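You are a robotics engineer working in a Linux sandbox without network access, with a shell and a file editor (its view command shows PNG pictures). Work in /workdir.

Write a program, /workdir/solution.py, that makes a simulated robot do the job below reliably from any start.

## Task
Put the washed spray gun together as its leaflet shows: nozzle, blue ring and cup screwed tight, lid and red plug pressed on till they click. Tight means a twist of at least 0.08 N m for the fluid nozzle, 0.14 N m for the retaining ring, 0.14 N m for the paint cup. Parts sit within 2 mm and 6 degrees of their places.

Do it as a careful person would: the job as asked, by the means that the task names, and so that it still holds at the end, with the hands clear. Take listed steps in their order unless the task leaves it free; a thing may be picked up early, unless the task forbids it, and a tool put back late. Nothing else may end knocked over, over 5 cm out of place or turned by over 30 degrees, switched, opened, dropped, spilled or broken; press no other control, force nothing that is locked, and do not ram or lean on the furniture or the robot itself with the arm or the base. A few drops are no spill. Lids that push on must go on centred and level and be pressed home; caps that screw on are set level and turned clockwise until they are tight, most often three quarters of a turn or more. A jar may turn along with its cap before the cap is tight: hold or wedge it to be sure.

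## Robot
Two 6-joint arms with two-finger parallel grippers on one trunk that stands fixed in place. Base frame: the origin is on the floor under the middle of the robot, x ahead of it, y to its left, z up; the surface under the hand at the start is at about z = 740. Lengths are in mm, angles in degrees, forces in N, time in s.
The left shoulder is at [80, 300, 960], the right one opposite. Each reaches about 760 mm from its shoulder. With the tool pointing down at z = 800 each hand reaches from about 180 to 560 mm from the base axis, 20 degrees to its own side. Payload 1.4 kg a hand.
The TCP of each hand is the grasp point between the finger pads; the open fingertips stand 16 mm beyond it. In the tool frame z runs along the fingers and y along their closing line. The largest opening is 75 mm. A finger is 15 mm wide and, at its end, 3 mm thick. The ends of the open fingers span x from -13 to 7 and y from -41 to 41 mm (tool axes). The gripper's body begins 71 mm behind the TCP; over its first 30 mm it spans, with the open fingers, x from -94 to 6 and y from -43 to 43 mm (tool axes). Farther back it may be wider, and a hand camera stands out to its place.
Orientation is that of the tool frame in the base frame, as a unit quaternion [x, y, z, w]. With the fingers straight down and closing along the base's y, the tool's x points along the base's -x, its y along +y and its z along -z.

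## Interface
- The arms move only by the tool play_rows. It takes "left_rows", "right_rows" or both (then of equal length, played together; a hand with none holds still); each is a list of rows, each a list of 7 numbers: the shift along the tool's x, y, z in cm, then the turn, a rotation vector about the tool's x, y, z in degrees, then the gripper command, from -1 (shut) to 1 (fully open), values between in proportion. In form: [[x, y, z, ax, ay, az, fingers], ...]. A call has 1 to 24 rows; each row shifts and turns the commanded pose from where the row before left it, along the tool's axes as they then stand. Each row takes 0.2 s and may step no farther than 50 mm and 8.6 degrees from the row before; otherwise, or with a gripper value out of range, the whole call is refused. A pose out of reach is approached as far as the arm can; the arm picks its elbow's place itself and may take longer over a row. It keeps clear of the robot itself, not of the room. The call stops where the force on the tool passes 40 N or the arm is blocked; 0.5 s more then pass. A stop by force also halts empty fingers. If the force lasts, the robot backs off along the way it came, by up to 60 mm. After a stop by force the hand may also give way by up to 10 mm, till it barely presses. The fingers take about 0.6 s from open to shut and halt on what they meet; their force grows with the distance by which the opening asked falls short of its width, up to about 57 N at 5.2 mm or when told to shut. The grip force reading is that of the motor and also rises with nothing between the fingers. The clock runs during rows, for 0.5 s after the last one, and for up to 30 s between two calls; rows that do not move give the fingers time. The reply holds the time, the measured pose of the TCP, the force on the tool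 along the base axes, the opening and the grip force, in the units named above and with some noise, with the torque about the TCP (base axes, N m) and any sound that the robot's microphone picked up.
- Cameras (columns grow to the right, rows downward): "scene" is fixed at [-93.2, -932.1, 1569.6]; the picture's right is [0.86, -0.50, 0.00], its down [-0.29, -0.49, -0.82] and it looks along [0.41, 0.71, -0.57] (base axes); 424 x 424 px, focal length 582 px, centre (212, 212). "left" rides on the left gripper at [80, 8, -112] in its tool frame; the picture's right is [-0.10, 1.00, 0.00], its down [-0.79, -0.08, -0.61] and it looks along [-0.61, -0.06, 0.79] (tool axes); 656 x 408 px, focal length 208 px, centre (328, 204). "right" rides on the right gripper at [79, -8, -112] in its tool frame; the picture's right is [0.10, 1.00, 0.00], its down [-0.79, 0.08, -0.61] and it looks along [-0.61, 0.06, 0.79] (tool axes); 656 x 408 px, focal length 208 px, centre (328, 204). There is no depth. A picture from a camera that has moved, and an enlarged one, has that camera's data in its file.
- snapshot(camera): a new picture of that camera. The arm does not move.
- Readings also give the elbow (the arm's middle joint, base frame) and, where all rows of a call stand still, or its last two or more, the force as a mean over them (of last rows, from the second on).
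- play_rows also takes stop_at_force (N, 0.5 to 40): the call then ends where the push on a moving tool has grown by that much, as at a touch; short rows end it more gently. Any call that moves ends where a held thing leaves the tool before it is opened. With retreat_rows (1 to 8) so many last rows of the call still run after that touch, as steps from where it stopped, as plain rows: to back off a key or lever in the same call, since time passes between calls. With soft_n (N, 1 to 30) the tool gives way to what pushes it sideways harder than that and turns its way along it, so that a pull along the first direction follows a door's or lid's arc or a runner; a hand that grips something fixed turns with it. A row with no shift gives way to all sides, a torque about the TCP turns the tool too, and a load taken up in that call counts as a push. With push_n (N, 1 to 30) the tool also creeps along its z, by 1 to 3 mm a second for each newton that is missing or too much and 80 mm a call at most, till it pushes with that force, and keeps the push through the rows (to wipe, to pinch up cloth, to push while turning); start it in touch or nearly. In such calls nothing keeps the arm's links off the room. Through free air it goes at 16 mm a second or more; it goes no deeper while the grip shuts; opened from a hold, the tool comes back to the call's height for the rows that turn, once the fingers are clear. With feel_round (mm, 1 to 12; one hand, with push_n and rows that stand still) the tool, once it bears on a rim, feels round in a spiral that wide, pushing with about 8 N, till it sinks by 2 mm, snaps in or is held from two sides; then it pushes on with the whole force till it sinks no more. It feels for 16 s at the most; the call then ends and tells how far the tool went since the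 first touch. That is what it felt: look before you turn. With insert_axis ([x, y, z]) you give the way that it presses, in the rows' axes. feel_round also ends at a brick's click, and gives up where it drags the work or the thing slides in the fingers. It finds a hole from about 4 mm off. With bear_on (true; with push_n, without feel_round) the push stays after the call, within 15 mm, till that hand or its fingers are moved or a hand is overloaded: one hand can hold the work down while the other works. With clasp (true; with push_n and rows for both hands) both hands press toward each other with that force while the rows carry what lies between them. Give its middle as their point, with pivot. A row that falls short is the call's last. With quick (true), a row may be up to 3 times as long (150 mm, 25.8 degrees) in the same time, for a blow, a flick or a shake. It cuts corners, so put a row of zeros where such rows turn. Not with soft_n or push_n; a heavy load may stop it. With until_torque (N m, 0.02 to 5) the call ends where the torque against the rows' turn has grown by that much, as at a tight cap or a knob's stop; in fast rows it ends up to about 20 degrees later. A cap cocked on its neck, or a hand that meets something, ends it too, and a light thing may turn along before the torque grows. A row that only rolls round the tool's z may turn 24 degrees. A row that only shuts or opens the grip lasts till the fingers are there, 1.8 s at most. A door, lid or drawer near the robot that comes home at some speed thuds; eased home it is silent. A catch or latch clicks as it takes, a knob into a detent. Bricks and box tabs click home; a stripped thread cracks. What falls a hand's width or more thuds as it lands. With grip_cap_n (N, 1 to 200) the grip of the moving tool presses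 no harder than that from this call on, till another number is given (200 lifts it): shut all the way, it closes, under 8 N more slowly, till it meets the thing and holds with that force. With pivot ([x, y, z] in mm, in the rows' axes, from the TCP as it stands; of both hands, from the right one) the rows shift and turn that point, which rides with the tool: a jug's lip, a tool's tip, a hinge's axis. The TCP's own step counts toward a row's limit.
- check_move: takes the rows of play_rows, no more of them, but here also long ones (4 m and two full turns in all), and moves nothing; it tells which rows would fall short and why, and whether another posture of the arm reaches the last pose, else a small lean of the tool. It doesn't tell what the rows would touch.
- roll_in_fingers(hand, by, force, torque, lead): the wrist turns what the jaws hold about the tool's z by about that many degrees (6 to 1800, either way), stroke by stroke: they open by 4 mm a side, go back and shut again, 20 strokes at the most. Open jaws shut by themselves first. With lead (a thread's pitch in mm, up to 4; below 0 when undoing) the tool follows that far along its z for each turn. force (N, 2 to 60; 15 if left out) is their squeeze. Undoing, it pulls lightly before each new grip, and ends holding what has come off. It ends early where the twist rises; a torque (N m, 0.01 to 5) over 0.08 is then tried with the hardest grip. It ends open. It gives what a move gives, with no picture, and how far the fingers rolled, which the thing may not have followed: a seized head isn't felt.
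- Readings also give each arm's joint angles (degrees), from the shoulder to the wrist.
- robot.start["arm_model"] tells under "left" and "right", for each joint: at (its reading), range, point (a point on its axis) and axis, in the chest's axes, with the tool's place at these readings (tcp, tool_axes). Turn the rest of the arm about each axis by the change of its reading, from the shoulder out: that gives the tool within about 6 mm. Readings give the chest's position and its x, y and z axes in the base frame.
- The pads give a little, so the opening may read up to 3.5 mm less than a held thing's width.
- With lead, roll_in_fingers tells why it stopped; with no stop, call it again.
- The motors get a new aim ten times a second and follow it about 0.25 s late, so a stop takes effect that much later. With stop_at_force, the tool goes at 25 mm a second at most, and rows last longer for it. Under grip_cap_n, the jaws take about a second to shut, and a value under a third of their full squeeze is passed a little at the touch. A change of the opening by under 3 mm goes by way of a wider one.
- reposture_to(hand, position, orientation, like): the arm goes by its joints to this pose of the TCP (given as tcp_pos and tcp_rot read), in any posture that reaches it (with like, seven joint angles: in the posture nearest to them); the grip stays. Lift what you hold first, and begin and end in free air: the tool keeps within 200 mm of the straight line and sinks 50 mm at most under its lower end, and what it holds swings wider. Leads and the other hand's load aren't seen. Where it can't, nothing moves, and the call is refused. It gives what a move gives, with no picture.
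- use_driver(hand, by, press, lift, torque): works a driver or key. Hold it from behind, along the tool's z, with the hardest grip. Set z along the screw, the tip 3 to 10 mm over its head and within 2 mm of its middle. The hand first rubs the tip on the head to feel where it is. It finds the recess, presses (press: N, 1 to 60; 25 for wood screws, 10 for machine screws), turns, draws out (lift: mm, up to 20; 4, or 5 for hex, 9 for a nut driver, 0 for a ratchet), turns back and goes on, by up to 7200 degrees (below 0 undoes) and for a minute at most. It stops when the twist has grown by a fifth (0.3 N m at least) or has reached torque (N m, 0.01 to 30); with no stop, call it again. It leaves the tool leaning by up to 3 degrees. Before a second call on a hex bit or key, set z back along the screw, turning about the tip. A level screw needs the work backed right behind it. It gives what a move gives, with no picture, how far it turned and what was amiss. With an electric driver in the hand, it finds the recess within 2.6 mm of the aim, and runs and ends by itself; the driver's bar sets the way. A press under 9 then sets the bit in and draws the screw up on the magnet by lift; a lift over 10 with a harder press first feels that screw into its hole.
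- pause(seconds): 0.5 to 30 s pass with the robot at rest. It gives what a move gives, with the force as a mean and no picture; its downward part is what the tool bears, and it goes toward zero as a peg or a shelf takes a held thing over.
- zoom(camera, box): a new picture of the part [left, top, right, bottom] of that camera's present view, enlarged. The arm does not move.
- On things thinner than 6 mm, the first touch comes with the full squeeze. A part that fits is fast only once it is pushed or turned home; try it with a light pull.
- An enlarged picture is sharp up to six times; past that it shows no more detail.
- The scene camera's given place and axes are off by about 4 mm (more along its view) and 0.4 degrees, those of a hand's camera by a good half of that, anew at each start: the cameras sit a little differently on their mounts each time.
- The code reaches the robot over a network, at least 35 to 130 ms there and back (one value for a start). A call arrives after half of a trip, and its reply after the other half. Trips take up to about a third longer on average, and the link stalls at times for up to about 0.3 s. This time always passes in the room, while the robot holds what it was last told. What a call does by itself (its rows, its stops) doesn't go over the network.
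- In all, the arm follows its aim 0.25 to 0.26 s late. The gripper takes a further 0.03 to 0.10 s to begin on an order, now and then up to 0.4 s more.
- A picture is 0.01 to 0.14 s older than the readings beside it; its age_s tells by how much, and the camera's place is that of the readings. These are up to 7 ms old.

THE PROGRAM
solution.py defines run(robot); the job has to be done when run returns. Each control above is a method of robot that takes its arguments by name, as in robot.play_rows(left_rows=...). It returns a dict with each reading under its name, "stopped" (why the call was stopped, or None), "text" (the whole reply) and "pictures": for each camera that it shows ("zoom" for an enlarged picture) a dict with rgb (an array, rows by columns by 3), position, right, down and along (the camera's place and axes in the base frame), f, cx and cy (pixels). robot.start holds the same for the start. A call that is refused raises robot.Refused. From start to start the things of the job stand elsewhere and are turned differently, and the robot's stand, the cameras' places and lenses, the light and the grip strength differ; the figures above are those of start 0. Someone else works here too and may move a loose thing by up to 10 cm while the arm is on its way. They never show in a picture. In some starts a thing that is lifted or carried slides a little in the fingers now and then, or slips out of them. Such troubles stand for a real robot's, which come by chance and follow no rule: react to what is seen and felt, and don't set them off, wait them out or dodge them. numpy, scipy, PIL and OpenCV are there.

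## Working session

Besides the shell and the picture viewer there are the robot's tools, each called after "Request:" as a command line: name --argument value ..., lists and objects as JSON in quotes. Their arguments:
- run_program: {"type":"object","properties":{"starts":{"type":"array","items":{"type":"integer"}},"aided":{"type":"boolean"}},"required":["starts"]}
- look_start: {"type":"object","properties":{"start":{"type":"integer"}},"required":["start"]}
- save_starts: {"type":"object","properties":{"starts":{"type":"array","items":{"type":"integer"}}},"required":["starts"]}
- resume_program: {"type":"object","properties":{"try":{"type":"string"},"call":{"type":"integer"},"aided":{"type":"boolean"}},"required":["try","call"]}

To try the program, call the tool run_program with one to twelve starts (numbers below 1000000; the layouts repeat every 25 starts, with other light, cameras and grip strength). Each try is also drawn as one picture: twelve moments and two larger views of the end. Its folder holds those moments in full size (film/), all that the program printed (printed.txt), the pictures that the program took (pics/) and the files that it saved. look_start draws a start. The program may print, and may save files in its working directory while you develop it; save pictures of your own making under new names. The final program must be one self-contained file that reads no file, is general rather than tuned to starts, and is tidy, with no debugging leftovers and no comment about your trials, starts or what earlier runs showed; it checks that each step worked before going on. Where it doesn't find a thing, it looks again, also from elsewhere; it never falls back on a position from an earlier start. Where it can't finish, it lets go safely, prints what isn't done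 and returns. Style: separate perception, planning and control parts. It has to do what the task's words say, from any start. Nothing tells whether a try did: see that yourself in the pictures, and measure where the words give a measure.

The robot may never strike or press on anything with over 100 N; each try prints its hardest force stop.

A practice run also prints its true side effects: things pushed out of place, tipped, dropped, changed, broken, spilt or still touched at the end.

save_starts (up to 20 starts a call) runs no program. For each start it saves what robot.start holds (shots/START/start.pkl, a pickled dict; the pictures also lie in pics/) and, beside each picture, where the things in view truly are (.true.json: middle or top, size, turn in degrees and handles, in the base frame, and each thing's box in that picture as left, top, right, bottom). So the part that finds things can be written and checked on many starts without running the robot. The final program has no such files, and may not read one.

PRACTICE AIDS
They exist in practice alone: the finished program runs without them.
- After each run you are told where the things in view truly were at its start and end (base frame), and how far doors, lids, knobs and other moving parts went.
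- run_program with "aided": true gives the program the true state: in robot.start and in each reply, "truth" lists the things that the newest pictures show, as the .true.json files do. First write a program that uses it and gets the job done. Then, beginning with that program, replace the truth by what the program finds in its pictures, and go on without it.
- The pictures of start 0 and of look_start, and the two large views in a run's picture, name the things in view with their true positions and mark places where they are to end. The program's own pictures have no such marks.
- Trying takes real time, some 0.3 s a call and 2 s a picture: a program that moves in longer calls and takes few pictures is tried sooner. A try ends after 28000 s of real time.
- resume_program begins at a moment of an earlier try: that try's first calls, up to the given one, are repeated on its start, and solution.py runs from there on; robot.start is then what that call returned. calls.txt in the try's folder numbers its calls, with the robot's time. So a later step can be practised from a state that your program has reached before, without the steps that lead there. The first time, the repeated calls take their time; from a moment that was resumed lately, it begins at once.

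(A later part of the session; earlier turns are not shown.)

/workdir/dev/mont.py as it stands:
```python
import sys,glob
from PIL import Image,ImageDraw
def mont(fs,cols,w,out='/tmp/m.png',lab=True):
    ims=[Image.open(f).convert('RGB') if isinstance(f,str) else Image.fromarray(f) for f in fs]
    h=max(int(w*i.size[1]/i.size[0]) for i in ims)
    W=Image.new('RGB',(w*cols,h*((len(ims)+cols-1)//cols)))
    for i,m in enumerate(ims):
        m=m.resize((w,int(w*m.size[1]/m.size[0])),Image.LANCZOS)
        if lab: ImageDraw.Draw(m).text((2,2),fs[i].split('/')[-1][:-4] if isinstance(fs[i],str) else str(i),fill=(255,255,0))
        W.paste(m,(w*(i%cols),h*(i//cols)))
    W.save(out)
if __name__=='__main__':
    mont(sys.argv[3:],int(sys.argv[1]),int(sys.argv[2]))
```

```bash
cd /workdir && cut -c1-190 runs/033_start0/log.txt | sed -n '231,1000p' | grep -v 'aim_camera\|anchor:\|  spot_part' | head -170
```

```text
 460   relate: nozzle [-0.25  0.53 -4.51] tilt [ 0.16 -1.1 ] moved [-0.38  0.49 -0.04] s0.73 n422 TRUE 475 -60 916 y-132 t0
 460  set_on: None [-0.25  0.53 -4.51] tilt [ 0.16 -1.1 ] F[ 1.  -0.6  3.7] T0.0 op18.4 TRUE 475 -60 916 y-132 t0
 460  start_thread
 462  start_thread: None [-0.11 -0.26 -4.8 ] tilt [-0.35  0.1 ] F[-7.3  4.7 -0.9] T0.04 op18.4 TRUE 475 -60 916 y179 t0
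 464  let_go: None  F[-5.8  3.9 -3. ] T0.01 op31.4 TRUE 475 -60 916 y179 t0
 464  strokes -1800
 464   best_turning: [35 -39.81 100.19]
 471   relate: nozzle [-0.13  0.14 -4.79] tilt [-0.07 -0.17] moved [-0.13  0.14  0.21] s0.69 n730 TRUE 475 -60 916 y179 t0
 479   stroke: asked -129 turned -128 False end F[-5.0, -5.7, 0.2] T0.06 op17.9 TRUE 475 -60 916 y51 t0
 484   stroke: asked -121 turned -120 False end F[-4.6, -4.6, -0.6] T0.04 op17.9 TRUE 475 -60 915 y-70 t0
 488   stroke: asked -120 turned -121 False end F[5.1, 4.3, 3.0] T0.02 op17.9 TRUE 475 -60 915 y170 t0
 492   stroke: asked -120 turned -120 False end F[-4.5, -5.0, 0.1] T0.04 op17.9 TRUE 475 -60 915 y50 t0
 496   stroke: asked -120 turned -120 False end F[-4.5, -4.0, -0.2] T0.05 op17.9 TRUE 475 -60 914 y-70 t0
 500   stroke: asked -121 turned -121 False end F[4.7, 4.2, 3.0] T0.01 op17.9 TRUE 475 -60 914 y170 t0
 504   stroke: asked -120 turned -120 False end F[-4.9, -6.2, 0.3] T0.08 op17.9 TRUE 475 -60 914 y50 t0
 508   stroke: asked -120 turned -120 False end F[-5.5, -6.0, 0.1] T0.05 op17.9 TRUE 475 -60 913 y-70 t0
 511      >> stopped in row 13 (right hand): the torque grew by the amount asked
 512   stroke: asked -120 turned -63 True end F[1.0, 0.8, 0.1] T-0.03 op17.9 TRUE 475 -60 913 y-132 t0
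 515      >> stopped in row 3 (right hand): the torque grew by the amount asked
 516   stroke: asked -117 turned -0 True end F[-3.8, -2.2, 0.0] T-0.01 op18.2 TRUE 475 -60 913 y-132 t0
 518  strokes: True  F[-4.2 -1.  -2.2] T0.0 op31.2 TRUE 475 -60 913 y-132 t0
 518  is_seated
 521   relate: nozzle [ 0.16  0.13 -7.74] tilt [-0.13  0.04] moved [0.16 0.13 0.22] s0.64 n723 TRUE 475 -60 913 y-132 t0
 521  is_seated: True  F[-4.2 -1.  -2.2] T0.0 op31.2 TRUE 475 -60 913 y-132 t0
 521 == mark air cap call 521 t None cpu 81
 521 MOUNT air cap 0
 521  all_in_place [603.6   89.36 732.61]
 526  choose_grasp: True left Grasp(take -41 lean 40 open 40.6 lift [ 0.   0.  54.2] put -28 span [-81.36  -1.36])
 526  pick
 538   take: op28.2 F[ 1.3 -1.3  0. ]
 540  pick: None [ 132.17  150.55 -114.02] tilt [ 0.63 -0.12] line 13.6 F[ 0.3 -0.7 -2.6] T0.02 op28.2 TRUE 608 91 808 y-103 t1
 540  bring
 541      >> stopped in row 8 (left hand): the held thing left the tool
 541   !! bring the part slipped out of the fingers
 541  !! TROUBLE air cap the part slipped out of the fingers
 547 == mark air cap call 547 t 861.0 cpu 84
 547 MOUNT air cap 1
 547  survey
 599   find_parts _
 614   find_parts: clutter [ 513 -447  570   69   30] [450 139  49  49   8] [489 368  65  33  18] [587 450 249  57  30] [497 300  28  52  18] [ 537 -274  139   79   22] [605 298  31  64  18]
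 615  choose_grasp: True left Grasp(take -44 lean 40 open 40.6 lift [ 0.   0.  54.2] put -34 span [-81.36  -1.36])
 615  pick
 626   take: op28.2 F[ 4.9 -2.7  0.6]
 628  pick: None [ 118.34  119.63 -111.04] tilt [-0.07  0.05] line 10.6 F[ 1.5 -0.8 -2.9] T0.02 op28.2 TRUE 593 60 808 y-101 t0
 628  bring
 633   relate: air cap [-2.72  1.81 33.97] tilt [-0.08 -1.08] line 1.3 moved [-0.65 -0.17  1.25] s0.46 n537 TRUE 472 -58 954 y-90 t1
 635  bring: None [ 0.2  -0.62 21.75] tilt [-0.14  0.03] line -0.0 F[-4.   4.6 -2.6] T-0.04 op28.2 TRUE 476 -60 943 y-89 t1
 635  set_on
 635   line_up 7
 639    relate: air cap [-0.01  0.38  7.67] tilt [-0.13  0.8 ] line 3.0 moved [-0.43  0.31 -0.05] s0.44 n537 TRUE 475 -60 928 y-89 t1
 639   line_up: None [-0.01  0.38  7.67] tilt [-0.13  0.8 ] line 3.0 F[ 0.5 -0.9  0.6] T-0.04 op28.2 TRUE 475 -60 928 y-89 t1
 647   lower: -6.93 [ 0.33 -0.48 -7.93] tilt [-0.21  0.21] line 0.4 F[ 0.6 -1.   5.9] T-0.02 op28.2 TRUE 476 -60 913 y-86 t0
 650   relate: air cap [ 1.12 -0.09 -6.53] tilt [-0.99  0.44] line -3.3 moved [ 0.52 -0.27 -0.4 ] s0.45 n535 TRUE 476 -60 915 y-86 t0
 650  set_on: None [ 1.12 -0.09 -6.53] tilt [-0.99  0.44] line -3.3 F[-2.9  2.8 -1.7] T-0.02 op28.2 TRUE 476 -60 915 y-86 t0
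 652  let_go: None  F[-2.5  2.3 -2. ] T-0.02 op40.2 TRUE 476 -60 913 y-86 t1
 652  is_seated
 655   relate: air cap [ 0.41  0.26 -8.99] tilt [ 0.44 -0.44] line -3.9 moved [ 0.41  0.26 -0.89] s0.58 n686 TRUE 476 -60 913 y-86 t1
 655  is_seated: True  F[-2.5  2.3 -2. ] T-0.02 op40.2 TRUE 476 -60 913 y-86 t1
 655  is_seated
 657   relate: air cap [ 0.42  0.21 -9.01] tilt [ 0.41 -0.48] line -3.8 moved [ 0.42  0.21 -0.91] s0.56 n683 TRUE 476 -60 913 y-86 t1
 657  is_seated: True  F[-2.5  2.3 -2. ] T-0.02 op40.2 TRUE 476 -60 913 y-86 t1
 657  strokes -3.78
 657   best_turning: [35 -39.81 90.19]
 664   relate: air cap [ 0.44  0.17 -9.03] tilt [ 0.57 -0.36] line -4.2 moved [ 0.44  0.17 -0.93] s0.54 n689 TRUE 476 -60 913 y-86 t1
 672   stroke: asked -4 turned -4 False end F[-0.6, -1.8, -0.4] T0.02 op27.8 TRUE 475 -60 913 y-90 t0
 674  strokes: False  F[-4.5 -2.3 -3.6] T0.02 op40.8 TRUE 475 -60 913 y-90 t0
 674  is_seated
 677   relate: air cap [-0.16  0.46 -8.9 ] tilt [-0.02  0.17] line -0.2 moved [-0.16  0.46 -0.8 ] s0.50 n750 TRUE 475 -60 913 y-90 t0
 677  is_seated: True  F[-4.5 -2.3 -3.6] T0.02 op40.8 TRUE 475 -60 913 y-90 t0
 677 == mark ring call 677 t None cpu 108
 677 MOUNT ring 0
 677  all_in_place [547.27 161.   734.76]
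 680  choose_grasp: True left Grasp(take -16 lean 40 open 56.0 lift [ 0.  0. 45.] put -41 span [-81.36  -1.36])
 680  pick
 692   take: op42.1 F[0.4 0.1 0.7]
 694  pick: None [  76.75  221.93 -120.77] tilt [-0.21  0.09] F[ 4.3 -2.  -2.7] T0.02 op42.1 TRUE 553 163 800 y-94 t0
 694  bring
 699   relate: ring [ 2.57  0.34 50.15] tilt [-0.55  0.49] moved [ 0.49 -0.92  0.95] s0.61 n539 TRUE 477 -59 971 y-119 t1
 701  bring: None [-0.45  0.52 33.2 ] tilt [-0.05 -0.27] F[ 0.9 -1.1  1.7] T-0.01 op42.1 TRUE 474 -58 954 y-119 t1
 701  set_on
 701   line_up 9
 705    relate: ring [-0.89  0.72  8.97] tilt [ 0.08 -0.26] moved [-0.77  0.74  0.22] s0.73 n516 TRUE 474 -59 930 y-119 t0
 705   line_up: None [-0.89  0.72  8.97] tilt [ 0.08 -0.26] F[ 0.7 -0.7  1.1] T0.0 op42.1 TRUE 474 -59 930 y-119 t0
 719   lower: -20.42 [ -0.08   0.25 -21.05] tilt [0.07 0.02] F[-3.4  3.6  3.7] T-0.02 op41.9 TRUE 475 -60 900 y-118 t0
 721   relate: ring [  0.    -0.15 -20.79] tilt [-0.15  0.01] moved [ 0.22 -0.1  -0.21] s0.65 n408 TRUE 475 -60 900 y-118 t0
 721  set_on: None [  0.    -0.15 -20.79] tilt [-0.15  0.01] F[-3.4  3.6  3.7] T-0.02 op41.9 TRUE 475 -60 900 y-118 t0
 721  start_thread
 723  start_thread: None [ -0.2   -1.01 -20.99] tilt [0.09 0.36] F[-6.4  2.7  1.3] T0.07 op41.9 TRUE 475 -60 900 y-157 t0
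 725  let_go: None  F[-5.7  2.8 -1.2] T0.01 op55.8 TRUE 475 -60 900 y-157 t0
 725  is_seated
 728   relate: air cap [ 0.02  0.58 -8.97] tilt [ 0.05 -0.28] line -0.2 moved [ 0.02  0.58 -0.87] s0.60 n466 TRUE 475 -60 913 y-90 t0
 728  is_seated: True  F[-5.7  2.8 -1.2] T0.01 op55.8 TRUE 475 -60 913 y-90 t0
 728  strokes -1800
 728   best_turning: [40 -39.81 100.19]
 735   relate: ring [ -1.87   0.69 -20.14] tilt [ 0.35 -0.06] moved [-1.87  0.69  0.86] s0.53 n621 TRUE 475 -60 900 y-157 t0
 744   stroke: asked -140 turned -140 False end F[-4.4, -5.3, -0.2] T0.06 op41.6 TRUE 475 -60 899 y63 t0 cap TRUE 475 -60 913 y-90 t0
 749   stroke: asked -140 turned -140 False end F[-4.3, -4.9, 0.3] T0.07 op42.2 TRUE 475 -60 899 y-78 t0 cap TRUE 475 -60 913 y-90 t0
 754   stroke: asked -140 turned -140 False end F[-6.1, -4.9, -1.0] T0.04 op42.6 TRUE 475 -60 898 y141 t0 cap TRUE 475 -60 913 y-90 t0
 759   stroke: asked -140 turned -140 False end F[-5.0, -4.3, -0.4] T0.04 op41.8 TRUE 475 -60 898 y2 t0 cap TRUE 475 -60 913 y-90 t0
 765   stroke: asked -140 turned -140 False end F[-4.3, -4.1, -0.7] T0.08 op41.9 TRUE 475 -60 897 y-138 t0 cap TRUE 475 -60 913 y-90 t0
 771   stroke: asked -140 turned -141 False end F[-6.2, -4.9, -0.5] T0.04 op42.6 TRUE 475 -60 897 y81 t0 cap TRUE 475 -60 913 y-90 t0
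 776   stroke: asked -140 turned -140 False end F[-4.3, -4.8, -0.1] T0.04 op41.8 TRUE 475 -60 896 y-58 t0 cap TRUE 475 -60 913 y-90 t0
 779      >> stopped in row 12 (right hand): the torque grew by the amount asked
 780   stroke: asked -140 turned -61 True end F[1.2, 0.8, 0.5] T-0.08 op42.2 TRUE 475 -60 896 y-119 t0 cap TRUE 475 -60 913 y-90 t0
 783      >> stopped in row 3 (right hand): the torque grew by the amount asked
 784   stroke: asked -140 turned -1 True end F[-6.9, -0.8, 0.1] T-0.17 op42.2 TRUE 475 -60 896 y-118 t0 cap TRUE 475 -60 913 y-90 t0
 786  strokes: True  F[-5.8 -2.1 -2.9] T0.02 op56.2 TRUE 475 -60 896 y-118 t0
 786  is_seated
 789   relate: ring [ -0.42  -0.42 -24.01] tilt [ 0.53 -0.03] moved [-0.42 -0.42  0.85] s0.55 n629 TRUE 475 -60 896 y-118 t0
 789  is_seated: True  F[-5.8 -2.1 -2.9] T0.02 op56.2 TRUE 475 -60 896 y-118 t0
 789  is_seated
 792   relate: air cap [-0.01  0.25 -9.03] tilt [-0.3   0.34] line 0.1 moved [-0.01  0.25 -0.93] s0.60 n495 TRUE 475 -60 913 y-90 t0
 792  is_seated: True  F[-5.8 -2.1 -2.9] T0.02 op56.2 TRUE 475 -60 913 y-90 t0
 792 == mark filter call 792 t None cpu 121
 792 MOUNT filter 0
 792  all_in_place [ 531.99 -236.    744.68]
 800  choose_grasp: True right Grasp(take -2 lean 35 open 24.0 lift [ 0.  0. 39.] put 31 span [-29.47  90.53])
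 800  pick
 810   take: op10.9 F[-0.5  0.   1.3]
 812  pick: None [ 60.74 -87.94 -64.22] tilt [0.01 0.  ] F[ 0.3  0.2 -1.3] T0.02 op10.9 TRUE 535 -235 805 y-90 t0
 812  bring
 816   relate: filter [-0.25 -2.25 23.59] tilt [0.06 0.2 ] moved [-0.07  0.33  0.52] s0.57 n263 TRUE 475 -147 891 y-58 t0
 818  bring: None [ 0.27 -0.31  6.02] tilt [-0.12  0.02] F[-1.6 -0.2  0.6] T-0.06 op10.9 TRUE 475 -145 874 y-57 t0
 818  set_on
 818   line_up 3
 823    relate: filter [-0.76  0.48  2.63] tilt [ 1.5 -0.9] moved [-0.07 -0.04 -0.14] s0.57 n267 TRUE 474 -145 871 y-57 t0
 823   line_up: None [-0.76  0.48  2.63] tilt [ 1.5 -0.9] F[0.8 0.7 1. ] T0.02 op10.9 TRUE 474 -145 871 y-57 t0
 830   lower: -11.11 [  0.33   0.57 -11.68] tilt [-0.15 -0.07] F[-0.4  0.2  3.4] T0.01 op10.9 TRUE 475 -144 857 y-57 t2
 832   relate: filter [  0.3    0.2  -11.22] tilt [-1.07  1.49] moved [ 0.27 -0.23 -0.43] s0.68 n87 TRUE 475 -144 857 y-57 t2
 832  set_on: None [  0.3    0.2  -11.22] tilt [-1.07  1.49] F[-0.4  0.2  3.4] T0.01 op10.9 TRUE 475 -144 857 y-57 t2
 834  let_go: None  F[ 1.3 -0.2 -2.1] T0.03 op23.8 TRUE 475 -145 857 y-57 t0
 834  is_seated
 836   relate: filter [  0.09   0.43 -11.28] tilt [0.25 0.27] moved [ 0.09  0.43 -0.58] s0.68 n265 TRUE 475 -145 857 y-57 t0
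 836  is_seated: True  F[ 1.3 -0.2 -2.1] T0.03 op23.8 TRUE 475 -145 857 y-57 t0
 836 == mark cup call 836 t None cpu 128
 836 MOUNT cup 0
 836  all_in_place [ 532.85 -289.82  738.7 ]
 840  choose_grasp: True right Grasp(take 1 lean 30 open 62.0 lift [ 0.  0. 65.] put 21 span [-49.47  90.53])
 840  pick
 848   take: op49.4 F[0.9 0.7 1.1]
 850  pick: None [  59.99 -144.67  -42.73] tilt [ 0.34 -0.15] F[ 0.6  0.1 -2.3] T0.01 op49.4 TRUE 534 -289 826 y-90 t1
 850  bring
 854   relate: cup [-2.84  1.71 39.02] tilt [1.13 0.28] moved [0.04 0.16 0.8 ] s0.59 n586 TRUE 473 -143 907 y-70 t1
 856  bring: None [-0.44 -0.02 22.83] tilt [-0.01  0.08] F[-1.4 -0.3 -0.5] T0.05 op49.4 TRUE 474 -146 891 y-71 t1
 856  set_on
 856   line_up 3
 859    relate: cup [ 0.12 -1.33  3.31] tilt [0.12 0.42] moved [ 0.01 -0.07 -0.06] s0.54 n690 TRUE 475 -146 872 y-71 t1
 862    relate: cup [-0.8  -0.4   2.81] tilt [-0.07 -0.29] moved [0.08 0.13 0.1 ] s0.59 n691 TRUE 474 -146 871 y-71 t1
 862   line_up: None [-0.8  -0.4   2.81] tilt [-0.07 -0.29] F[2.9 0.4 0. ] T0.02 op49.4 TRUE 474 -146 871 y-71 t1
 868   lower: -8.63 [ 0.8   0.08 -9.31] tilt [-0.32 -0.07] F[ 0.7 -1.6  4. ] T0.05 op49.4 TRUE 475 -145 860 y-71 t0
 870   relate: cup [ 0.23  0.04 -9.23] tilt [0.79 0.32] moved [-0.64 -0.15 -0.51] s0.54 n691 TRUE 475 -145 860 y-71 t0
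 870  set_on: None [ 0.23  0.04 -9.23] tilt [0.79 0.32] F[ 0.7 -1.6  4. ] T0.05 op49.4 TRUE 475 -145 860 y-71 t0
 870  start_thread
 872  start_thread: None [ 1.72 -1.35 -9.1 ] tilt [-0.25  0.1 ] F[-5.7 -4.  -0.4] T0.1 op49.4 TRUE 475 -145 859 y-141 t0
 874  let_go: None  F[-2.8 -2.3 -2.1] T-0.02 op62.4 TRUE 475 -145 860 y-141 t0
 874  strokes -1800
 874   best_turning: [30 -49.47 90.53]
 879   relate: cup [-0.14 -0.09 -8.88] tilt [0.19 0.01] moved [-0.14 -0.09  0.12] s0.59 n1054 TRUE 475 -145 860 y-141 t0
 888   stroke: asked -140 turned -140 False end F[1.2, -1.1, 0.2] T0.02 op48.2 TRUE 475 -145 859 y82 t0
 893   stroke: asked -140 turned -139 False end F[-2.4, -3.1, -0.1] T0.08 op48.3 TRUE 475 -145 859 y-59 t0
 898   stroke: asked -140 turned -140 False end F[-5.8, -3.9, -0.1] T0.07 op49.0 TRUE 475 -145 858 y161 t0
 903   stroke: asked -140 turned -139 False end F[-1.5, -0.9, -0.1] T-0.02 op47.8 TRUE 475 -145 858 y24 t0
 908   stroke: asked -140 turned -140 False end F[-4.8, -2.8, 0.4] T0.11 op48.6 TRUE 475 -145 857 y-117 t0
 913   stroke: asked -140 turned -141 False end F[-7.0, -4.9, -0.1] T0.02 op49.0 TRUE 475 -145 857 y102 t0
 919   stroke: asked -140 turned -140 False end F[-6.1, -4.3, 0.3] T0.06 op47.8 TRUE 475 -145 856 y-37 t0
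 922      >> stopped in row 8 (right hand): the torque grew by the amount asked
 923   stroke: asked -140 turned -34 True end F[-3.3, -2.3, 0.5] T-0.04 op48.6 TRUE 475 -145 856 y-71 t0
 926      >> stopped in row 3 (right hand): the torque grew by the amount asked
 927   stroke: asked -140 turned 0 True end F[-5.1, -0.5, 0.1] T-0.04 op48.2 TRUE 475 -145 856 y-71 t0
 929  strokes: True  F[-3.1 -0.7 -1.2] T0.04 op62.1 TRUE 475 -145 856 y-71 t0
```

```bash
cd /workdir && cut -c1-190 runs/033_start0/log.txt | awk '$1>=929' | grep -v 'aim_camera\|anchor:\|  spot_part'; echo ------; tail -42 runs/033_start1/log.txt | cut -c1-190; echo -----; tail -32 runs/033_start3/log.txt | cut -c1-190
```

```text
 929  strokes: True  F[-3.1 -0.7 -1.2] T0.04 op62.1 TRUE 475 -145 856 y-71 t0
 929  is_seated
 932   relate: cup [ -0.04  -0.17 -12.82] tilt [0.1  0.07] moved [-0.04 -0.17 -0.82] s0.62 n1006 TRUE 475 -145 856 y-71 t0
 932  is_seated: True  F[-3.1 -0.7 -1.2] T0.04 op62.1 TRUE 475 -145 856 y-71 t0
 932 == mark strainer call 932 t None cpu 140
 932 MOUNT strainer 0
 932  all_in_place [ 368.   -153.07  731.96]
 936  choose_grasp: True right Grasp(take 25 lean 30 open 62.0 lift [ 0.   0.  32.5] put 21 span [-49.47  90.53])
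 936  pick
 946   take: op48.2 F[-0.3  0.   0.6]
 948  pick: None [-102.22   -7.54  -80.29] tilt [0.01 0.  ] F[ 0.   0.6 -2. ] T0.02 op48.2 TRUE 373 -153 789 y-53 t0
 948  bring
 952   relate: strainer [-2.07  1.45 95.87] tilt [ 0.15 -0.01] moved [0.51 0.25 0.5 ] s0.66 n773 TRUE 473 -143 964 y-57 t0
 953  bring: None [-0.28  0.16 80.21] tilt [ 0.1  -0.04] F[2.9 1.3 2.5] T-0.04 op48.0 TRUE 474 -144 949 y-57 t0
 953  set_on
 953   line_up 75.80
 956    relate: strainer [-0.72  0.13 76.56] tilt [ 0.09 -0.09] moved [-0.06 -0.   -0.03] s0.67 n764 TRUE 474 -145 945 y-57 t0
 956   line_up: None [-0.72  0.13 76.56] tilt [ 0.09 -0.09] F[1.4 0.1 2. ] T-0.04 op48.0 TRUE 474 -145 945 y-57 t0
 964   lower: 61.13 [ 0.04 -0.05 60.13] tilt [-0.16 -0.02] F[2.2 1.2 5.9] T0.0 op48.0 TRUE 475 -145 929 y-57 t1
 967   relate: strainer [ 0.28  0.19 61.83] tilt [-0.08 -0.18] moved [ 0.2   0.15 -0.05] s0.71 n582 TRUE 475 -145 930 y-57 t1
 967  set_on: None [ 0.28  0.19 61.83] tilt [-0.08 -0.18] F[-3.9 -1.5 -2.3] T0.02 op48.0 TRUE 475 -145 930 y-57 t1
 969  let_go: None  F[-2.8 -1.1 -1.4] T0.02 op62.1 TRUE 475 -145 929 y-57 t0
 969  is_seated
 971   relate: strainer [ 0.03  0.05 60.5 ] tilt [ 0.23 -0.07] moved [ 0.03  0.05 -0.3 ] s0.81 n766 TRUE 475 -145 929 y-57 t0
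 971  is_seated: True  F[-2.8 -1.1 -1.4] T0.02 op62.1 TRUE 475 -145 929 y-57 t0
 971 == mark lid call 971 t None cpu 148
 971 MOUNT lid 0
 971  all_in_place [ 326.32 -320.91  732.02]
 974  choose_grasp: True right Grasp(take -4 lean 30 open 69.0 lift [ 0.  0. 44.] put 21 span [-49.47  90.53])
 974  pick
 982   take: op55.8 F[-0.6 -0.1  0.5]
 984  pick: None [-143.88 -173.46  -68.55] tilt [ 0.02 -0.06] F[-0.8 -0.6 -1.5] T0.07 op55.8 TRUE 331 -318 801 y-71 t0
 984  bring
 988   relate: lid [ -0.4   -0.93 104.34] tilt [0.21 0.01] moved [1.07 0.34 0.23] s0.68 n726 TRUE 474 -146 973 y-47 t0
 989  bring: None [ 0.03 -0.13 88.13] tilt [-0.02 -0.  ] F[2.1 0.4 1.6] T-0.02 op55.8 TRUE 474 -146 957 y-46 t0
 989  set_on
 989   line_up 84.80
 992    relate: lid [-0.65 -0.9  85.57] tilt [0.06 0.18] moved [-0.12 -0.06  0.09] s0.68 n713 TRUE 474 -146 954 y-46 t0
 992   line_up: None [-0.65 -0.9  85.57] tilt [0.06 0.18] F[-1.8 -1.1 -0.7] T-0.03 op55.8 TRUE 474 -146 954 y-46 t0
1001   lower: 67.61 [ 0.86  0.84 67.07] tilt [-0.22 -0.19] F[1.2 0.3 3.2] T0.0 op55.8 TRUE 475 -145 936 y-46 t0
1003   relate: lid [ 0.67  0.51 67.62] tilt [-0.27 -0.27] moved [ 0.18  0.06 -0.03] s0.70 n704 TRUE 475 -145 936 y-46 t0
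1003  set_on: None [ 0.67  0.51 67.62] tilt [-0.27 -0.27] F[1.2 0.3 3.2] T0.0 op55.8 TRUE 475 -145 936 y-46 t0
1003  press_home
1009      >> heard: snap
1010  press_home: None [ 1.66  0.19 66.83] tilt [-1.07 -0.22] F[-5.1 -1.2 -6.4] T0.01 op55.7 TRUE 475 -145 935 y-46 t0
1012  let_go: None  F[-2.1  0.  -2.2] T0.02 op69.6 TRUE 475 -145 935 y-46 t0
1012  is_seated
1014   relate: lid [ 0.35  0.21 66.5 ] tilt [ 0.14 -0.17] moved [0.35 0.21 0.1 ] s0.68 n1005 TRUE 475 -145 935 y-46 t0
1014  is_seated: True  F[-2.1  0.  -2.2] T0.02 op69.6 TRUE 475 -145 935 y-46 t0
1014 == mark plug call 1014 t None cpu 156
1014 MOUNT plug 0
1014  all_in_place [ 617.38 -225.64  739.1 ]
1017  choose_grasp: True right Grasp(take 8 lean 30 open 26.0 lift [ 0.  0. 35.] put 21 span [-39.47  80.53])
1017  pick
1026   take: op12.6 F[4.4 1.  3.2]
1028  pick: None [147.42 -78.98 -73.09] tilt [0.22 0.04] F[ 5.7 -0.2 -1.8] T0.03 op12.6 TRUE 620 -225 796 y-97 t1
1028  bring
1032   relate: plug [ -1.21  -0.39 110.78] tilt [-0.47 -0.39] moved [-0.38  0.38  0.63] s0.55 n314 TRUE 474 -146 979 y-84 t1
1033  bring: None [-0.31  0.1  93.47] tilt [ 0.05 -0.1 ] F[ 0.3 -0.5  1.4] T0.01 op12.6 TRUE 474 -146 963 y-84 t1
1033  set_on
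1033   line_up 91.40
1037    relate: plug [-1.41 -0.11 91.3 ] tilt [ 0.46 -0.11] moved [-0.38 -0.2   0.2 ] s0.61 n305 TRUE 474 -145 960 y-84 t1
1042    relate: plug [-0.18 -0.01 91.6 ] tilt [-0.47  0.19] moved [ 0.2  -0.05 -0.  ] s0.59 n305 TRUE 475 -145 960 y-84 t1
1042   line_up: None [-0.18 -0.01 91.6 ] tilt [-0.47  0.19] F[-3.3 -0.3 -2.3] T-0.01 op12.6 TRUE 475 -145 960 y-84 t1
1046      >> heard: snap
1047   lower: 82.70 [ 1.35 -0.57 82.12] tilt [-0.42  0.2 ] F[2.8 0.5 3.4] T0.06 op12.6 TRUE 475 -145 951 y-84 t1
1049   relate: plug [-0.22  0.06 82.22] tilt [0.16 0.22] moved [-0.18 -0.14 -0.13] s0.66 n243 TRUE 475 -145 951 y-84 t1
1049  set_on: None [-0.22  0.06 82.22] tilt [0.16 0.22] F[2.8 0.5 3.4] T0.06 op12.6 TRUE 475 -145 951 y-84 t1
1049  press_home
1050  press_home: None [ 0.77  0.45 81.94] tilt [0.15 0.23] F[-2.6 -1.1 -0.3] T0.0 op12.5 TRUE 475 -145 951 y-84 t1
1052  let_go: None  F[-4.  -1.7 -2.5] T0.02 op26.4 TRUE 475 -145 951 y-84 t0
1052  is_seated
1054   relate: plug [-0.09  0.05 82.35] tilt [-0.61 -0.3 ] moved [-0.09  0.05 -0.05] s0.61 n433 TRUE 475 -145 951 y-84 t0
1054  is_seated: True  F[-4.  -1.7 -2.5] T0.02 op26.4 TRUE 475 -145 951 y-84 t0
1056 END cpu 165 ['gasket', 'baffle', 'nozzle', 'air cap', 'ring', 'filter', 'cup', 'strainer', 'lid', 'plug']
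------
  File "solution.py", line 2357, in mount
    try: return _mount(J,name,*a)
                ~~~~~~^^^^^^^^^^^
  File "solution.py", line 2204, in mount
    if not fitter.is_seated():
           ~~~~~~~~~~~~~~~~^^
  File "solution.py", line 2318, in w
    try: r=f(*a,**k)
           ~^^^^^^^^
  File "solution.py", line 2141, in is_seated
    part, body = self.part, self.look(self.sits)
                            ~~~~~~~~~^^^^^^^^^^^
  File "solution.py", line 2128, in look
    seen = self.scout.find_fitted(self.arm, self.part, apart) or seen
           ~~~~~~~~~~~~~~~~~~~~~~^^^^^^^^^^^^^^^^^^^^^^^^^^^^
  File "solution.py", line 1886, in find_fitted
    self.post_watcher(arm, body.middle, apart)
    ~~~~~~~~~~~~~~~~~^^^^^^^^^^^^^^^^^^^^^^^^^
  File "solution.py", line 1844, in post_watcher
    raise Trouble("the other hand finds no place to look from")
<run_path>.Trouble: the other hand finds no place to look from

During handling of the above exception, another exception occurred:

Traceback (most recent call last):
  File "solution.py", line 2368, in run
    else: _run(Rec(robot))
          ~~~~^^^^^^^^^^^^
  File "solution.py", line 2232, in run
    Job(robot).carry_out()
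    ~~~~~~~~~~~~~~~~~~~~^^
  File "solution.py", line 2168, in carry_out
    self.keep_trying(name)
    ~~~~~~~~~~~~~~~~^^^^^^
  File "solution.py", line 2179, in keep_trying
    self.recover(name)
    ~~~~~~~~~~~~^^^^^^
  File "solution.py", line 2223, in recover
    raise RuntimeError("no recovery yet")
RuntimeError: no recovery yet

 454 END cpu 65 ['gasket', 'baffle', 'nozzle', 'air cap']
-----
  File "solution.py", line 2041, in withdraw
    arm.go_line(arm.tool.shifted(UP * (stack.pose.p[2] + stack.shape.top + 20 - arm.tool.out(FINGER_CORNER)[2])), 40)
    ~~~~~~~~~~~^^^^^^^^^^^^^^^^^^^^^^^^^^^^^^^^^^^^^^^^^^^^^^^^^^^^^^^^^^^^^^^^^^^^^^^^^^^^^^^^^^^^^^^^^^^^^^^^^^^^^^
  File "solution.py", line 1599, in go_line
    return self.follow([blend(start, goal, t) for t in eased(int(np.ceil(count + 1.5)))], start, **options)
           ~~~~~~~~~~~^^^^^^^^^^^^^^^^^^^^^^^^^^^^^^^^^^^^^^^^^^^^^^^^^^^^^^^^^^^^^^^^^^^^^^^^^^^^^^^^^^^^^
  File "solution.py", line 1587, in follow
    q = self.angles_for(pose, before)
  File "solution.py", line 1578, in angles_for
    raise Trouble("a pose is out of reach")
<run_path>.Trouble: a pose is out of reach

During handling of the above exception, another exception occurred:

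Traceback (most recent call last):
  File "solution.py", line 2368, in run
    else: _run(Rec(robot))
          ~~~~^^^^^^^^^^^^
  File "solution.py", line 2232, in run
    Job(robot).carry_out()
    ~~~~~~~~~~~~~~~~~~~~^^
  File "solution.py", line 2168, in carry_out
    self.keep_trying(name)
    ~~~~~~~~~~~~~~~~^^^^^^
  File "solution.py", line 2179, in keep_trying
    self.recover(name)
    ~~~~~~~~~~~~^^^^^^
  File "solution.py", line 2223, in recover
    raise RuntimeError("no recovery yet")
RuntimeError: no recovery yet

 233 END cpu 40 ['gasket', 'baffle']
```

```bash
cd /workdir && grep -v '^ *File\|^    [a-z~^]\|^     *[~^]' runs/033_start1/log.txt | awk '$1>=385' | cut -c1-190 | head -40; echo -----;  grep -v '^ *File\|^    [a-z~^]\|^     *[~^]' runs/033_start3/log.txt | awk '$1>=190' | cut -c1-190 | head -50
```

```text
 387   stroke: asked -4 turned -4 False end F[3.2, 1.6, 3.5] T0.08 op28.2 TRUE 475 -60 913 y-90 t0
 389  strokes: False  F[-1.9 -0.6 -2.4] T0.03 op41.0 TRUE 475 -60 913 y-90 t0
 389  is_seated
 390   aim_camera: left True heading -31 dist 331
 391   anchor: right [-0.88  0.75 -0.38] span 2.2 s0.59 n293
 392   anchor: left [-0.23 -0.45  0.07] span 3.2 s0.66 n332
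 392   relate: air cap [ 0.09  0.36 -8.96] tilt [0.43 0.31] line 0.3 moved [ 0.09  0.36 -0.86] s0.69 n448 TRUE 475 -60 913 y-90 t0
 392  is_seated: True  F[-1.9 -0.6 -2.4] T0.03 op41.0 TRUE 475 -60 913 y-90 t0
 392  strokes -1800
 392   best_turning: [35 -39.46 100.54]
 396   aim_camera: left True heading -21 dist 330
 397   anchor: right [0.39 0.1  0.44] span 2.2 s0.63 n247
 398   anchor: left [ 0.16 -0.36  0.8 ] span 3.1 s0.55 n336
 398   relate: ring [ -0.44  -0.53 -20.31] tilt [0.01 0.  ] moved [-0.44 -0.53  0.69] s0.60 n625 TRUE 475 -60 900 y-155 t0
 409   stroke: asked -140 turned -139 False end F[-2.2, -3.7, -1.0] T0.04 op41.6 TRUE 475 -60 899 y66 t0 cap TRUE 475 -59 913 y-90 t0
 415   stroke: asked -140 turned -140 False end F[-4.1, -6.5, -0.2] T0.08 op42.2 TRUE 475 -60 899 y-73 t0 cap TRUE 475 -60 913 y-90 t0
 421   stroke: asked -140 turned -139 False end F[-4.8, -3.4, 0.7] T0.07 op42.2 TRUE 475 -60 898 y148 t0 cap TRUE 475 -59 913 y-90 t0
 427   stroke: asked -140 turned -139 False end F[-5.1, -4.2, -0.2] T0.08 op41.6 TRUE 475 -60 898 y8 t0 cap TRUE 475 -59 913 y-90 t0
 433   stroke: asked -140 turned -140 False end F[3.0, 1.0, -0.6] T0.09 op42.2 TRUE 475 -60 897 y-132 t0 cap TRUE 475 -60 913 y-90 t0
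 438   stroke: asked -140 turned -139 False end F[-3.8, -3.4, 0.3] T0.04 op42.2 TRUE 475 -60 897 y90 t0 cap TRUE 475 -59 913 y-90 t0
 443   stroke: asked -140 turned -140 False end F[-4.3, -4.0, 0.8] T0.1 op41.9 TRUE 475 -60 896 y-48 t0 cap TRUE 475 -60 913 y-90 t0
 446      >> stopped in row 13 (right hand): the torque grew by the amount asked
 447   stroke: asked -140 turned -68 True end F[1.7, 1.3, 0.5] T-0.06 op42.6 TRUE 475 -60 896 y-116 t0 cap TRUE 475 -60 913 y-90 t0
 450      >> stopped in row 3 (right hand): the torque grew by the amount asked
 451   stroke: asked -140 turned -1 True end F[-6.6, -2.1, -3.9] T-0.24 op42.2 TRUE 475 -60 896 y-115 t0 cap TRUE 475 -60 913 y-90 t0
 453  strokes: True  F[-7.5 -1.6 -2.4] T-0.03 op56.3 TRUE 475 -60 896 y-115 t0
 453  is_seated
 454      >> left hand out of reach, approached as far as the arm can: row 15 (row 15: the arm would meet the other arm; short by 9.0 mm and 1.0 degrees)
 454   aim_camera: left False heading -4 dist 318
 454   !! is_seated the other hand finds no place to look from
 454  !! TROUBLE ring the other hand finds no place to look from
 454 Traceback (most recent call last):
<run_path>.Trouble: the other hand finds no place to look from
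During handling of the above exception, another exception occurred:
Traceback (most recent call last):
RuntimeError: no recovery yet
 454 END cpu 65 ['gasket', 'baffle', 'nozzle', 'air cap']
-----
 190   anchor: left [-0.56  0.38 -1.  ] span 2.6 s0.72 n323
 191   relate: baffle [ -0.18  -0.18 -16.44] tilt [-0.2  -0.25] moved [-0.18 -0.18  0.26] s0.71 n720 TRUE 475 -60 904 y-85 t0
 191  is_seated: True  F[-2.   0.9 -1.5] T0.02 op45.5 TRUE 475 -60 904 y-85 t0
 191 == mark nozzle call 191 t None cpu 36
 191 MOUNT nozzle 0
 191  all_in_place [496.21 138.39 735.56]
 193   aim_camera: left True heading -20 dist 240
 194   spot_part: nozzle left guess [496.21 138.39 735.87] -> [-0.49  0.23 -0.16] y30 s0.73 n373 c0.73 TRUE 506 139 740 y-119 t0
 195   spot_part: air cap left guess [555.51 117.07 735.87] -> [ 0.12  0.13 -2.18] y52 s0.55 n400 c0.86 TRUE 565 119 740 y-128 t0
 195  choose_grasp: True left Grasp(take -30 lean 40 open 31.0 lift [ 0.   0.  44.9] put -37 span [-71.59  -1.59])
 195  pick
 198   spot_part: nozzle left guess [495.72 138.62 735.71] -> [ 0.64  1.36 -0.34] y31 s0.72 n370 c0.77 TRUE 506 139 740 y-119 t0
 207   spot_part: nozzle left guess [496.36 139.98 735.37] -> [ 1.    0.01 -0.13] y91 s0.81 n361 c0.72 TRUE 506 139 740 y-119 t0
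 208   take: op18.3 F[ 2.5 -0.4 -0.3]
 210  pick: None [  31.19  197.01 -120.63] tilt [0.03 0.09] F[-0.5  0.1 -2.1] T0.01 op18.3 TRUE 505 139 801 y-119 t0
 210  bring
 212   aim_camera: right True heading 21 dist 330
 213   anchor: left [0.68 0.42 0.37] span 2.2 s0.57 n557
 214   anchor: right [ 0.13 -0.18  0.13] span 2.1 s0.54 n605
 214   relate: nozzle [ 1.47  0.71 23.56] tilt [-2.76  1.84] moved [-0.15  0.63  0.91] s0.58 n439 TRUE 476 -59 945 y-126 t0
 215  bring: None [0.54 0.19 6.7 ] tilt [-0.11  0.05] F[-4.5  4.1 -1.7] T0.06 op18.3 TRUE 475 -61 927 y-126 t3
 215  set_on
 215   line_up 3
 222    anchor: left [-0.48  0.04 -0.63] span 2.3 s0.59 n533
 223    relate: nozzle [-0.62 -0.28  2.06] tilt [ 1.26 -0.39] moved [ 0.1  -0.18 -0.32] s0.64 n439 TRUE 475 -61 922 y-126 t3
 223   line_up: None [-0.62 -0.28  2.06] tilt [ 1.26 -0.39] F[ 3.3 -2.  -0.8] T0.01 op18.3 TRUE 475 -61 922 y-126 t3
 227   lower: -4.73 [-0.24  0.35 -5.44] tilt [0.12 0.03] F[ 3.  -2.4  4.2] T-0.01 op18.3 TRUE 475 -60 916 y-126 t0
 229   anchor: left [0.38 0.21 0.3 ] span 2.4 s0.66 n535
 230   relate: nozzle [ 0.18  0.13 -4.63] tilt [-0.94  0.71] moved [ 0.41 -0.36 -0.41] s0.68 n437 TRUE 475 -60 916 y-126 t0
 230  set_on: None [ 0.18  0.13 -4.63] tilt [-0.94  0.71] F[ 4.6 -3.1 -0.7] T-0.01 op18.3 TRUE 475 -60 916 y-126 t0
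 230  start_thread
 232  start_thread: None [ 0.94  0.87 -5.8 ] tilt [-0.07 -0.06] F[-7.7  3.6 -3.9] T0.09 op18.3 TRUE 475 -60 916 y-160 t0
 233  !! let_go a pose is out of reach
 233  !! TROUBLE nozzle a pose is out of reach
 233 Traceback (most recent call last):
<run_path>.Trouble: a pose is out of reach
During handling of the above exception, another exception occurred:
Traceback (most recent call last):
RuntimeError: no recovery yet
 233 END cpu 40 ['gasket', 'baffle']
```

```bash
cd /workdir && cat dev/shots.py dev/calls.py dev/lib.py dev/feas.py dev/ed.py; python3 dev/shots.py 33_0 84,88,639,655 2 620; python3 dev/calls.py 33_0 539 548
```

```text
import sys,glob;sys.path.insert(0,'/workdir/dev')
from mont import mont
n=sys.argv[1].split('_');run=glob.glob(f'/workdir/runs/{int(n[0]):03d}_'+(f'start{n[1]}' if len(n)>1 else '*'))[0]
want=[]
for x in sys.argv[2].split(','):
    a=x.split('-');want+=range(int(a[0]),int(a[-1])+1)
fs=[f for c in want for f in glob.glob(run+f'/shot{c:04d}.jpg')];a=[int(x) for x in sys.argv[3:]]+[None]*2
mont(fs,a[0] or 4,a[1] or 400,lab=False);print(len(fs))
import sys;sys.path.insert(0,'/workdir/dev')
from lib import *
run=rundir(sys.argv[1]);D=pickle.load(open(run+'/log.pkl','rb'));a,b=int(sys.argv[2]),int(sys.argv[3]);base=int(sys.argv[4]) if len(sys.argv)>4 else 0
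for i in range(a-base,b-base+1):
    n,k,r=D['log'][i-1]
    h='left' if 'left_rows' in k else 'right' if 'right_rows' in k else None
    if not h: print(i+base,n);continue
    print(i+base,h,len(k[h+'_rows']),{x:y for x,y in k.items() if 'rows' not in x},r[h+'_tcp_pos'],r[h+'_joint angles'],r[h+'_force'],r[h+'_wrist_torque'],r[h+'_opening'],[l for l in r['text'].split('\n') if l.split(':')[0] not in r and 'allow a turn' not in l])
import glob,pickle,json,os,sys,time
_ns=globals()
for _f in sorted(glob.glob('/workdir/src/*.py')): exec(compile(open(_f).read(),_f,'exec'),_ns)
from PIL import Image
np.set_printoptions(precision=2,suppress=True,linewidth=200)
sys.path.insert(0,'/workdir/dev')
from mont import mont
def lastrun(): return sorted(glob.glob('/workdir/runs/*'))[-1]
def rundir(n):
    n=str(n).split('_');return glob.glob(f'/workdir/runs/{int(n[0]):03d}_'+(f'start{n[1]}' if len(n)>1 else '*'))[0]
def truth(s):
    T={}
    for c in ('scene','left','right'):
        d=json.load(open(f'/workdir/shots/{s}/pics/000_{c}.true.json'))
        for t in (d if isinstance(d,list) else d['things']): T[t['name']]=t
    return T
def loadrun(n,imgs=True):
    run=rundir(n);D=pickle.load(open(run+'/log.pkl','rb'));fs=[f for f in sorted(glob.glob(run+'/pics/*.png'),key=lambda f:int(os.path.basename(f).split('_')[0])) if not os.path.basename(f).startswith('000_')]
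    fs=fs[len(fs)-len(D['views']):];V=[]
    for d,f in zip(D['views'],fs):
        v=View(np.array(Image.open(f).convert('RGB')) if imgs else None,d['f'],d['centre'],d['hand'],d['q'],d['slack'],d['opening'],Pose(*d['tool']),Pose(*d['camera']));v.file=f;v.call=d['call'];V.append(v)
    return D,V
def draw(v,bodies,others=(),col=(255,0,255),up=1,crop=None):
    im=cv2.resize(v.rgb,None,fx=up,fy=up,interpolation=cv2.INTER_CUBIC)
    for b in bodies:
        _,px,_=seen_outline(v,b,.7,[o for o in list(others)+list(bodies) if o is not b])
        for p in (px+.5)*up-.5: cv2.circle(im,tuple(np.round(p*16).astype(int).tolist()),16,col,-1,cv2.LINE_AA,4)
    if crop:
        c,d=v.project(bodies[0].middle);r=crop*v.f/d*up;c=c*up
        im=cv2.warpAffine(im,np.array([[1,0,r-c[0]],[0,1,r-c[1]]]),(int(2*r),int(2*r)))
    return im
NAMES={'gasket':'head gasket','baffle':'air baffle','nozzle':'fluid nozzle','air cap':'air cap','ring':'retaining ring','filter':'stick filter','cup':'paint cup','strainer':'paint strainer','lid':'cup lid','plug':'vent plug'}
def survey(s,level=True):
    D,V=loadrun(f'24_{s}');C=pickle.load(open(f'/workdir/cache/cal{s}.pkl','rb'))
    for v,c in zip(V,C['views']): v.tool,v.camera=Pose(*c[:2]),Pose(*c[2:])
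    if level:
        T=pickle.load(open(f'/workdir/cache/tab{s}.pkl','rb'));st=C['stand']=Pose(*T['stand']);C['table']=T['table'];C['X']=st.out(C['X']);C['P']={}
        for h in HANDS: C['P'][h]=p=Palette.__new__(Palette);vars(p).update(T['P'][h])
        for v in V: v.tool,v.camera=st@v.tool,st@v.camera
    return V,C
def truepos(s):
    T=truth(s);return {n:np.array([*T[m]['centre'][:2],T[m]['foot_top_z'][0]]) for n,m in NAMES.items() if m in T}
import sys;sys.path.insert(0,'/workdir/dev')
from lib import *
AL=pickle.load(open('/workdir/cache/align.pkl','rb'))
def job(s,wrist=None):
    T=truepos(s);TT=truth(s);al=Pose(*AL[s]).inverse()
    class R: start=pickle.load(open(rundir(f'24_{s}')+'/mark_surveyed.pkl','rb'))['start']
    J=Job(R);b=J.bench;C=pickle.load(open(f'/workdir/cache/cal{s}.pkl','rb'))
    for a in J.mover.arms:
        a.model.params[3:6]=C['params'][a.hand][3:6];a.model.params[1]=-.8
        if wrist is not None: a.model.params[3]=wrist
    b.places={'head':Body(HEAD,upright([475,-60,921])),'inlet':Body(INLET,upright([475,-145,868.5]))}
    for n in PARTS: b.loose[n]=Body(PARTS[n].shape,upright(T[n],TT[NAMES[n]]['yaw']+30*(n=='nozzle')))
    obs=[Obstacle(al@Pose(p,r),h) for p,r,h in pickle.load(open(f'/workdir/cache/obs{s}.pkl','rb'))]
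    for o in obs:
        for n,h in (('gasket',8),('filter',22),('plug',12),('cup',22)):
            if Room([o]).distance(b.loose[n].pose.p[None])[0]<0: o.half=np.r_[o.half[:2],h/2];o.pose.p[2]=b.table+h/2
    b.clutter=obs;return J
if __name__=='__main__':
  w=None if sys.argv[1]=='-' else float(sys.argv[1])
  for s in map(int,sys.argv[2:]):
    J=job(s,w);b=J.bench;J.mover.rest=lambda a:None;line='';t=time.time()
    for n,part in PARTS.items():
        F=J.fitter(n);ok=F.choose_grasp(b.loose[n]);g=F.grasp
        line+=' %s '%n[:4]+('%s%d/%d/%d[%d]'%(F.arm.hand[0],g.take,g.lean,g.put,np.ptp(g.span)) if g else 'NONE%s'%b.loose[n].pose.p[:2])
        del b.loose[n];b.fitted[n]=Body(part.shape,upright(F.seat))
        if part.fit=='screw' and s==0: line+=str(np.round(Planner(J.mover.arms[1],b.obstacles(n)).best_turning(part,F.seat,45)))
    print(s,line,round(time.time()-t),flush=True)
def sub(f,a,b):
    f='/workdir/'+(f if '/' in f else 'src/'+f);s=open(f).read();assert s.count(a)==1,(f,a,s.count(a));open(f,'w').write(s.replace(a,b))
def span(f,a,b,new):
    f='/workdir/'+(f if '/' in f else 'src/'+f);s=open(f).read();assert s.count(a)==1,(f,a,s.count(a));i=s.index(a);j=len(s) if b is None else s.index(b,i+1);open(f,'w').write(s[:i]+new+s[j:])
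4
539 left 5 {'stop_at_force': 15.0} [602.1, 86.0, 800.8] [17.9, 51.2, 0.0, 83.2, 0.2, 72.8, -16.7] [-0.5, 0.1, -2.7] [0.0, -0.04, 0.01] 28.2 []
540 left 7 {} [602.3, 87.9, 855.9] [17.7, 45.6, 0.0, 79.5, 9.8, 72.7, -16.8] [0.3, -0.7, -2.6] [-0.07, -0.05, 0.02] 28.2 []
541 left 12 {} [538.4, -20.0, 971.9] [33.1, 37.0, 0.0, 67.1, 29.3, 87.9, 1.4] [3.3, -1.2, 0.3] [0.0, 0.01, 0.0] 10.9 []
542 left 2 {'grip_cap_n': 200} [539.6, -20.0, 972.8] [32.9, 37.2, 0.0, 66.8, 29.3, 87.6, 1.3] [-2.7, 1.1, -0.2] [-0.02, -0.01, 0.05] 25.6 []
543 left 6 {} [541.5, -18.9, 1003.9] [32.7, 37.4, 0.0, 59.6, 35.7, 87.4, 1.1] [-4.9, 2.6, -1.9] [-0.06, -0.03, 0.04] 25.6 []
544 left 16 {} [307.7, 352.8, 1023.9] [-15.9, -27.7, 0.0, 120.4, 50.6, 81.9, -8.3] [1.2, 0.6, 2.2] [0.01, 0.05, -0.03] 25.6 []
545 right 2 {'grip_cap_n': 200} [306.1, -335.3, 1006.4] [-9.4, -22.4, 0.0, 118.6, 54.5, 87.3, -3.0] [-0.1, 0.7, -0.3] [-0.01, 0.01, -0.04] 46.2 []
546 right 6 {} [307.3, -333.0, 1035.6] [-9.0, -20.9, 0.0, 110.9, 60.9, 87.0, -3.2] [-1.3, -0.1, -3.7] [-0.01, 0.03, -0.04] 46.2 []
547 right 1 {} [304.7, -336.1, 1006.5] [-9.6, -22.6, 0.0, 118.7, 54.7, 87.4, -3.4] [2.9, 0.3, 1.8] [0.01, 0.07, -0.03] 46.2 []
548 left 2 {'grip_cap_n': 200} [307.5, 352.8, 1023.4] [-16.0, -27.7, 0.0, 120.5, 50.6, 81.8, -8.3] [0.5, -0.3, -0.6] [0.0, 0.01, 0.0] 75.0 []
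```

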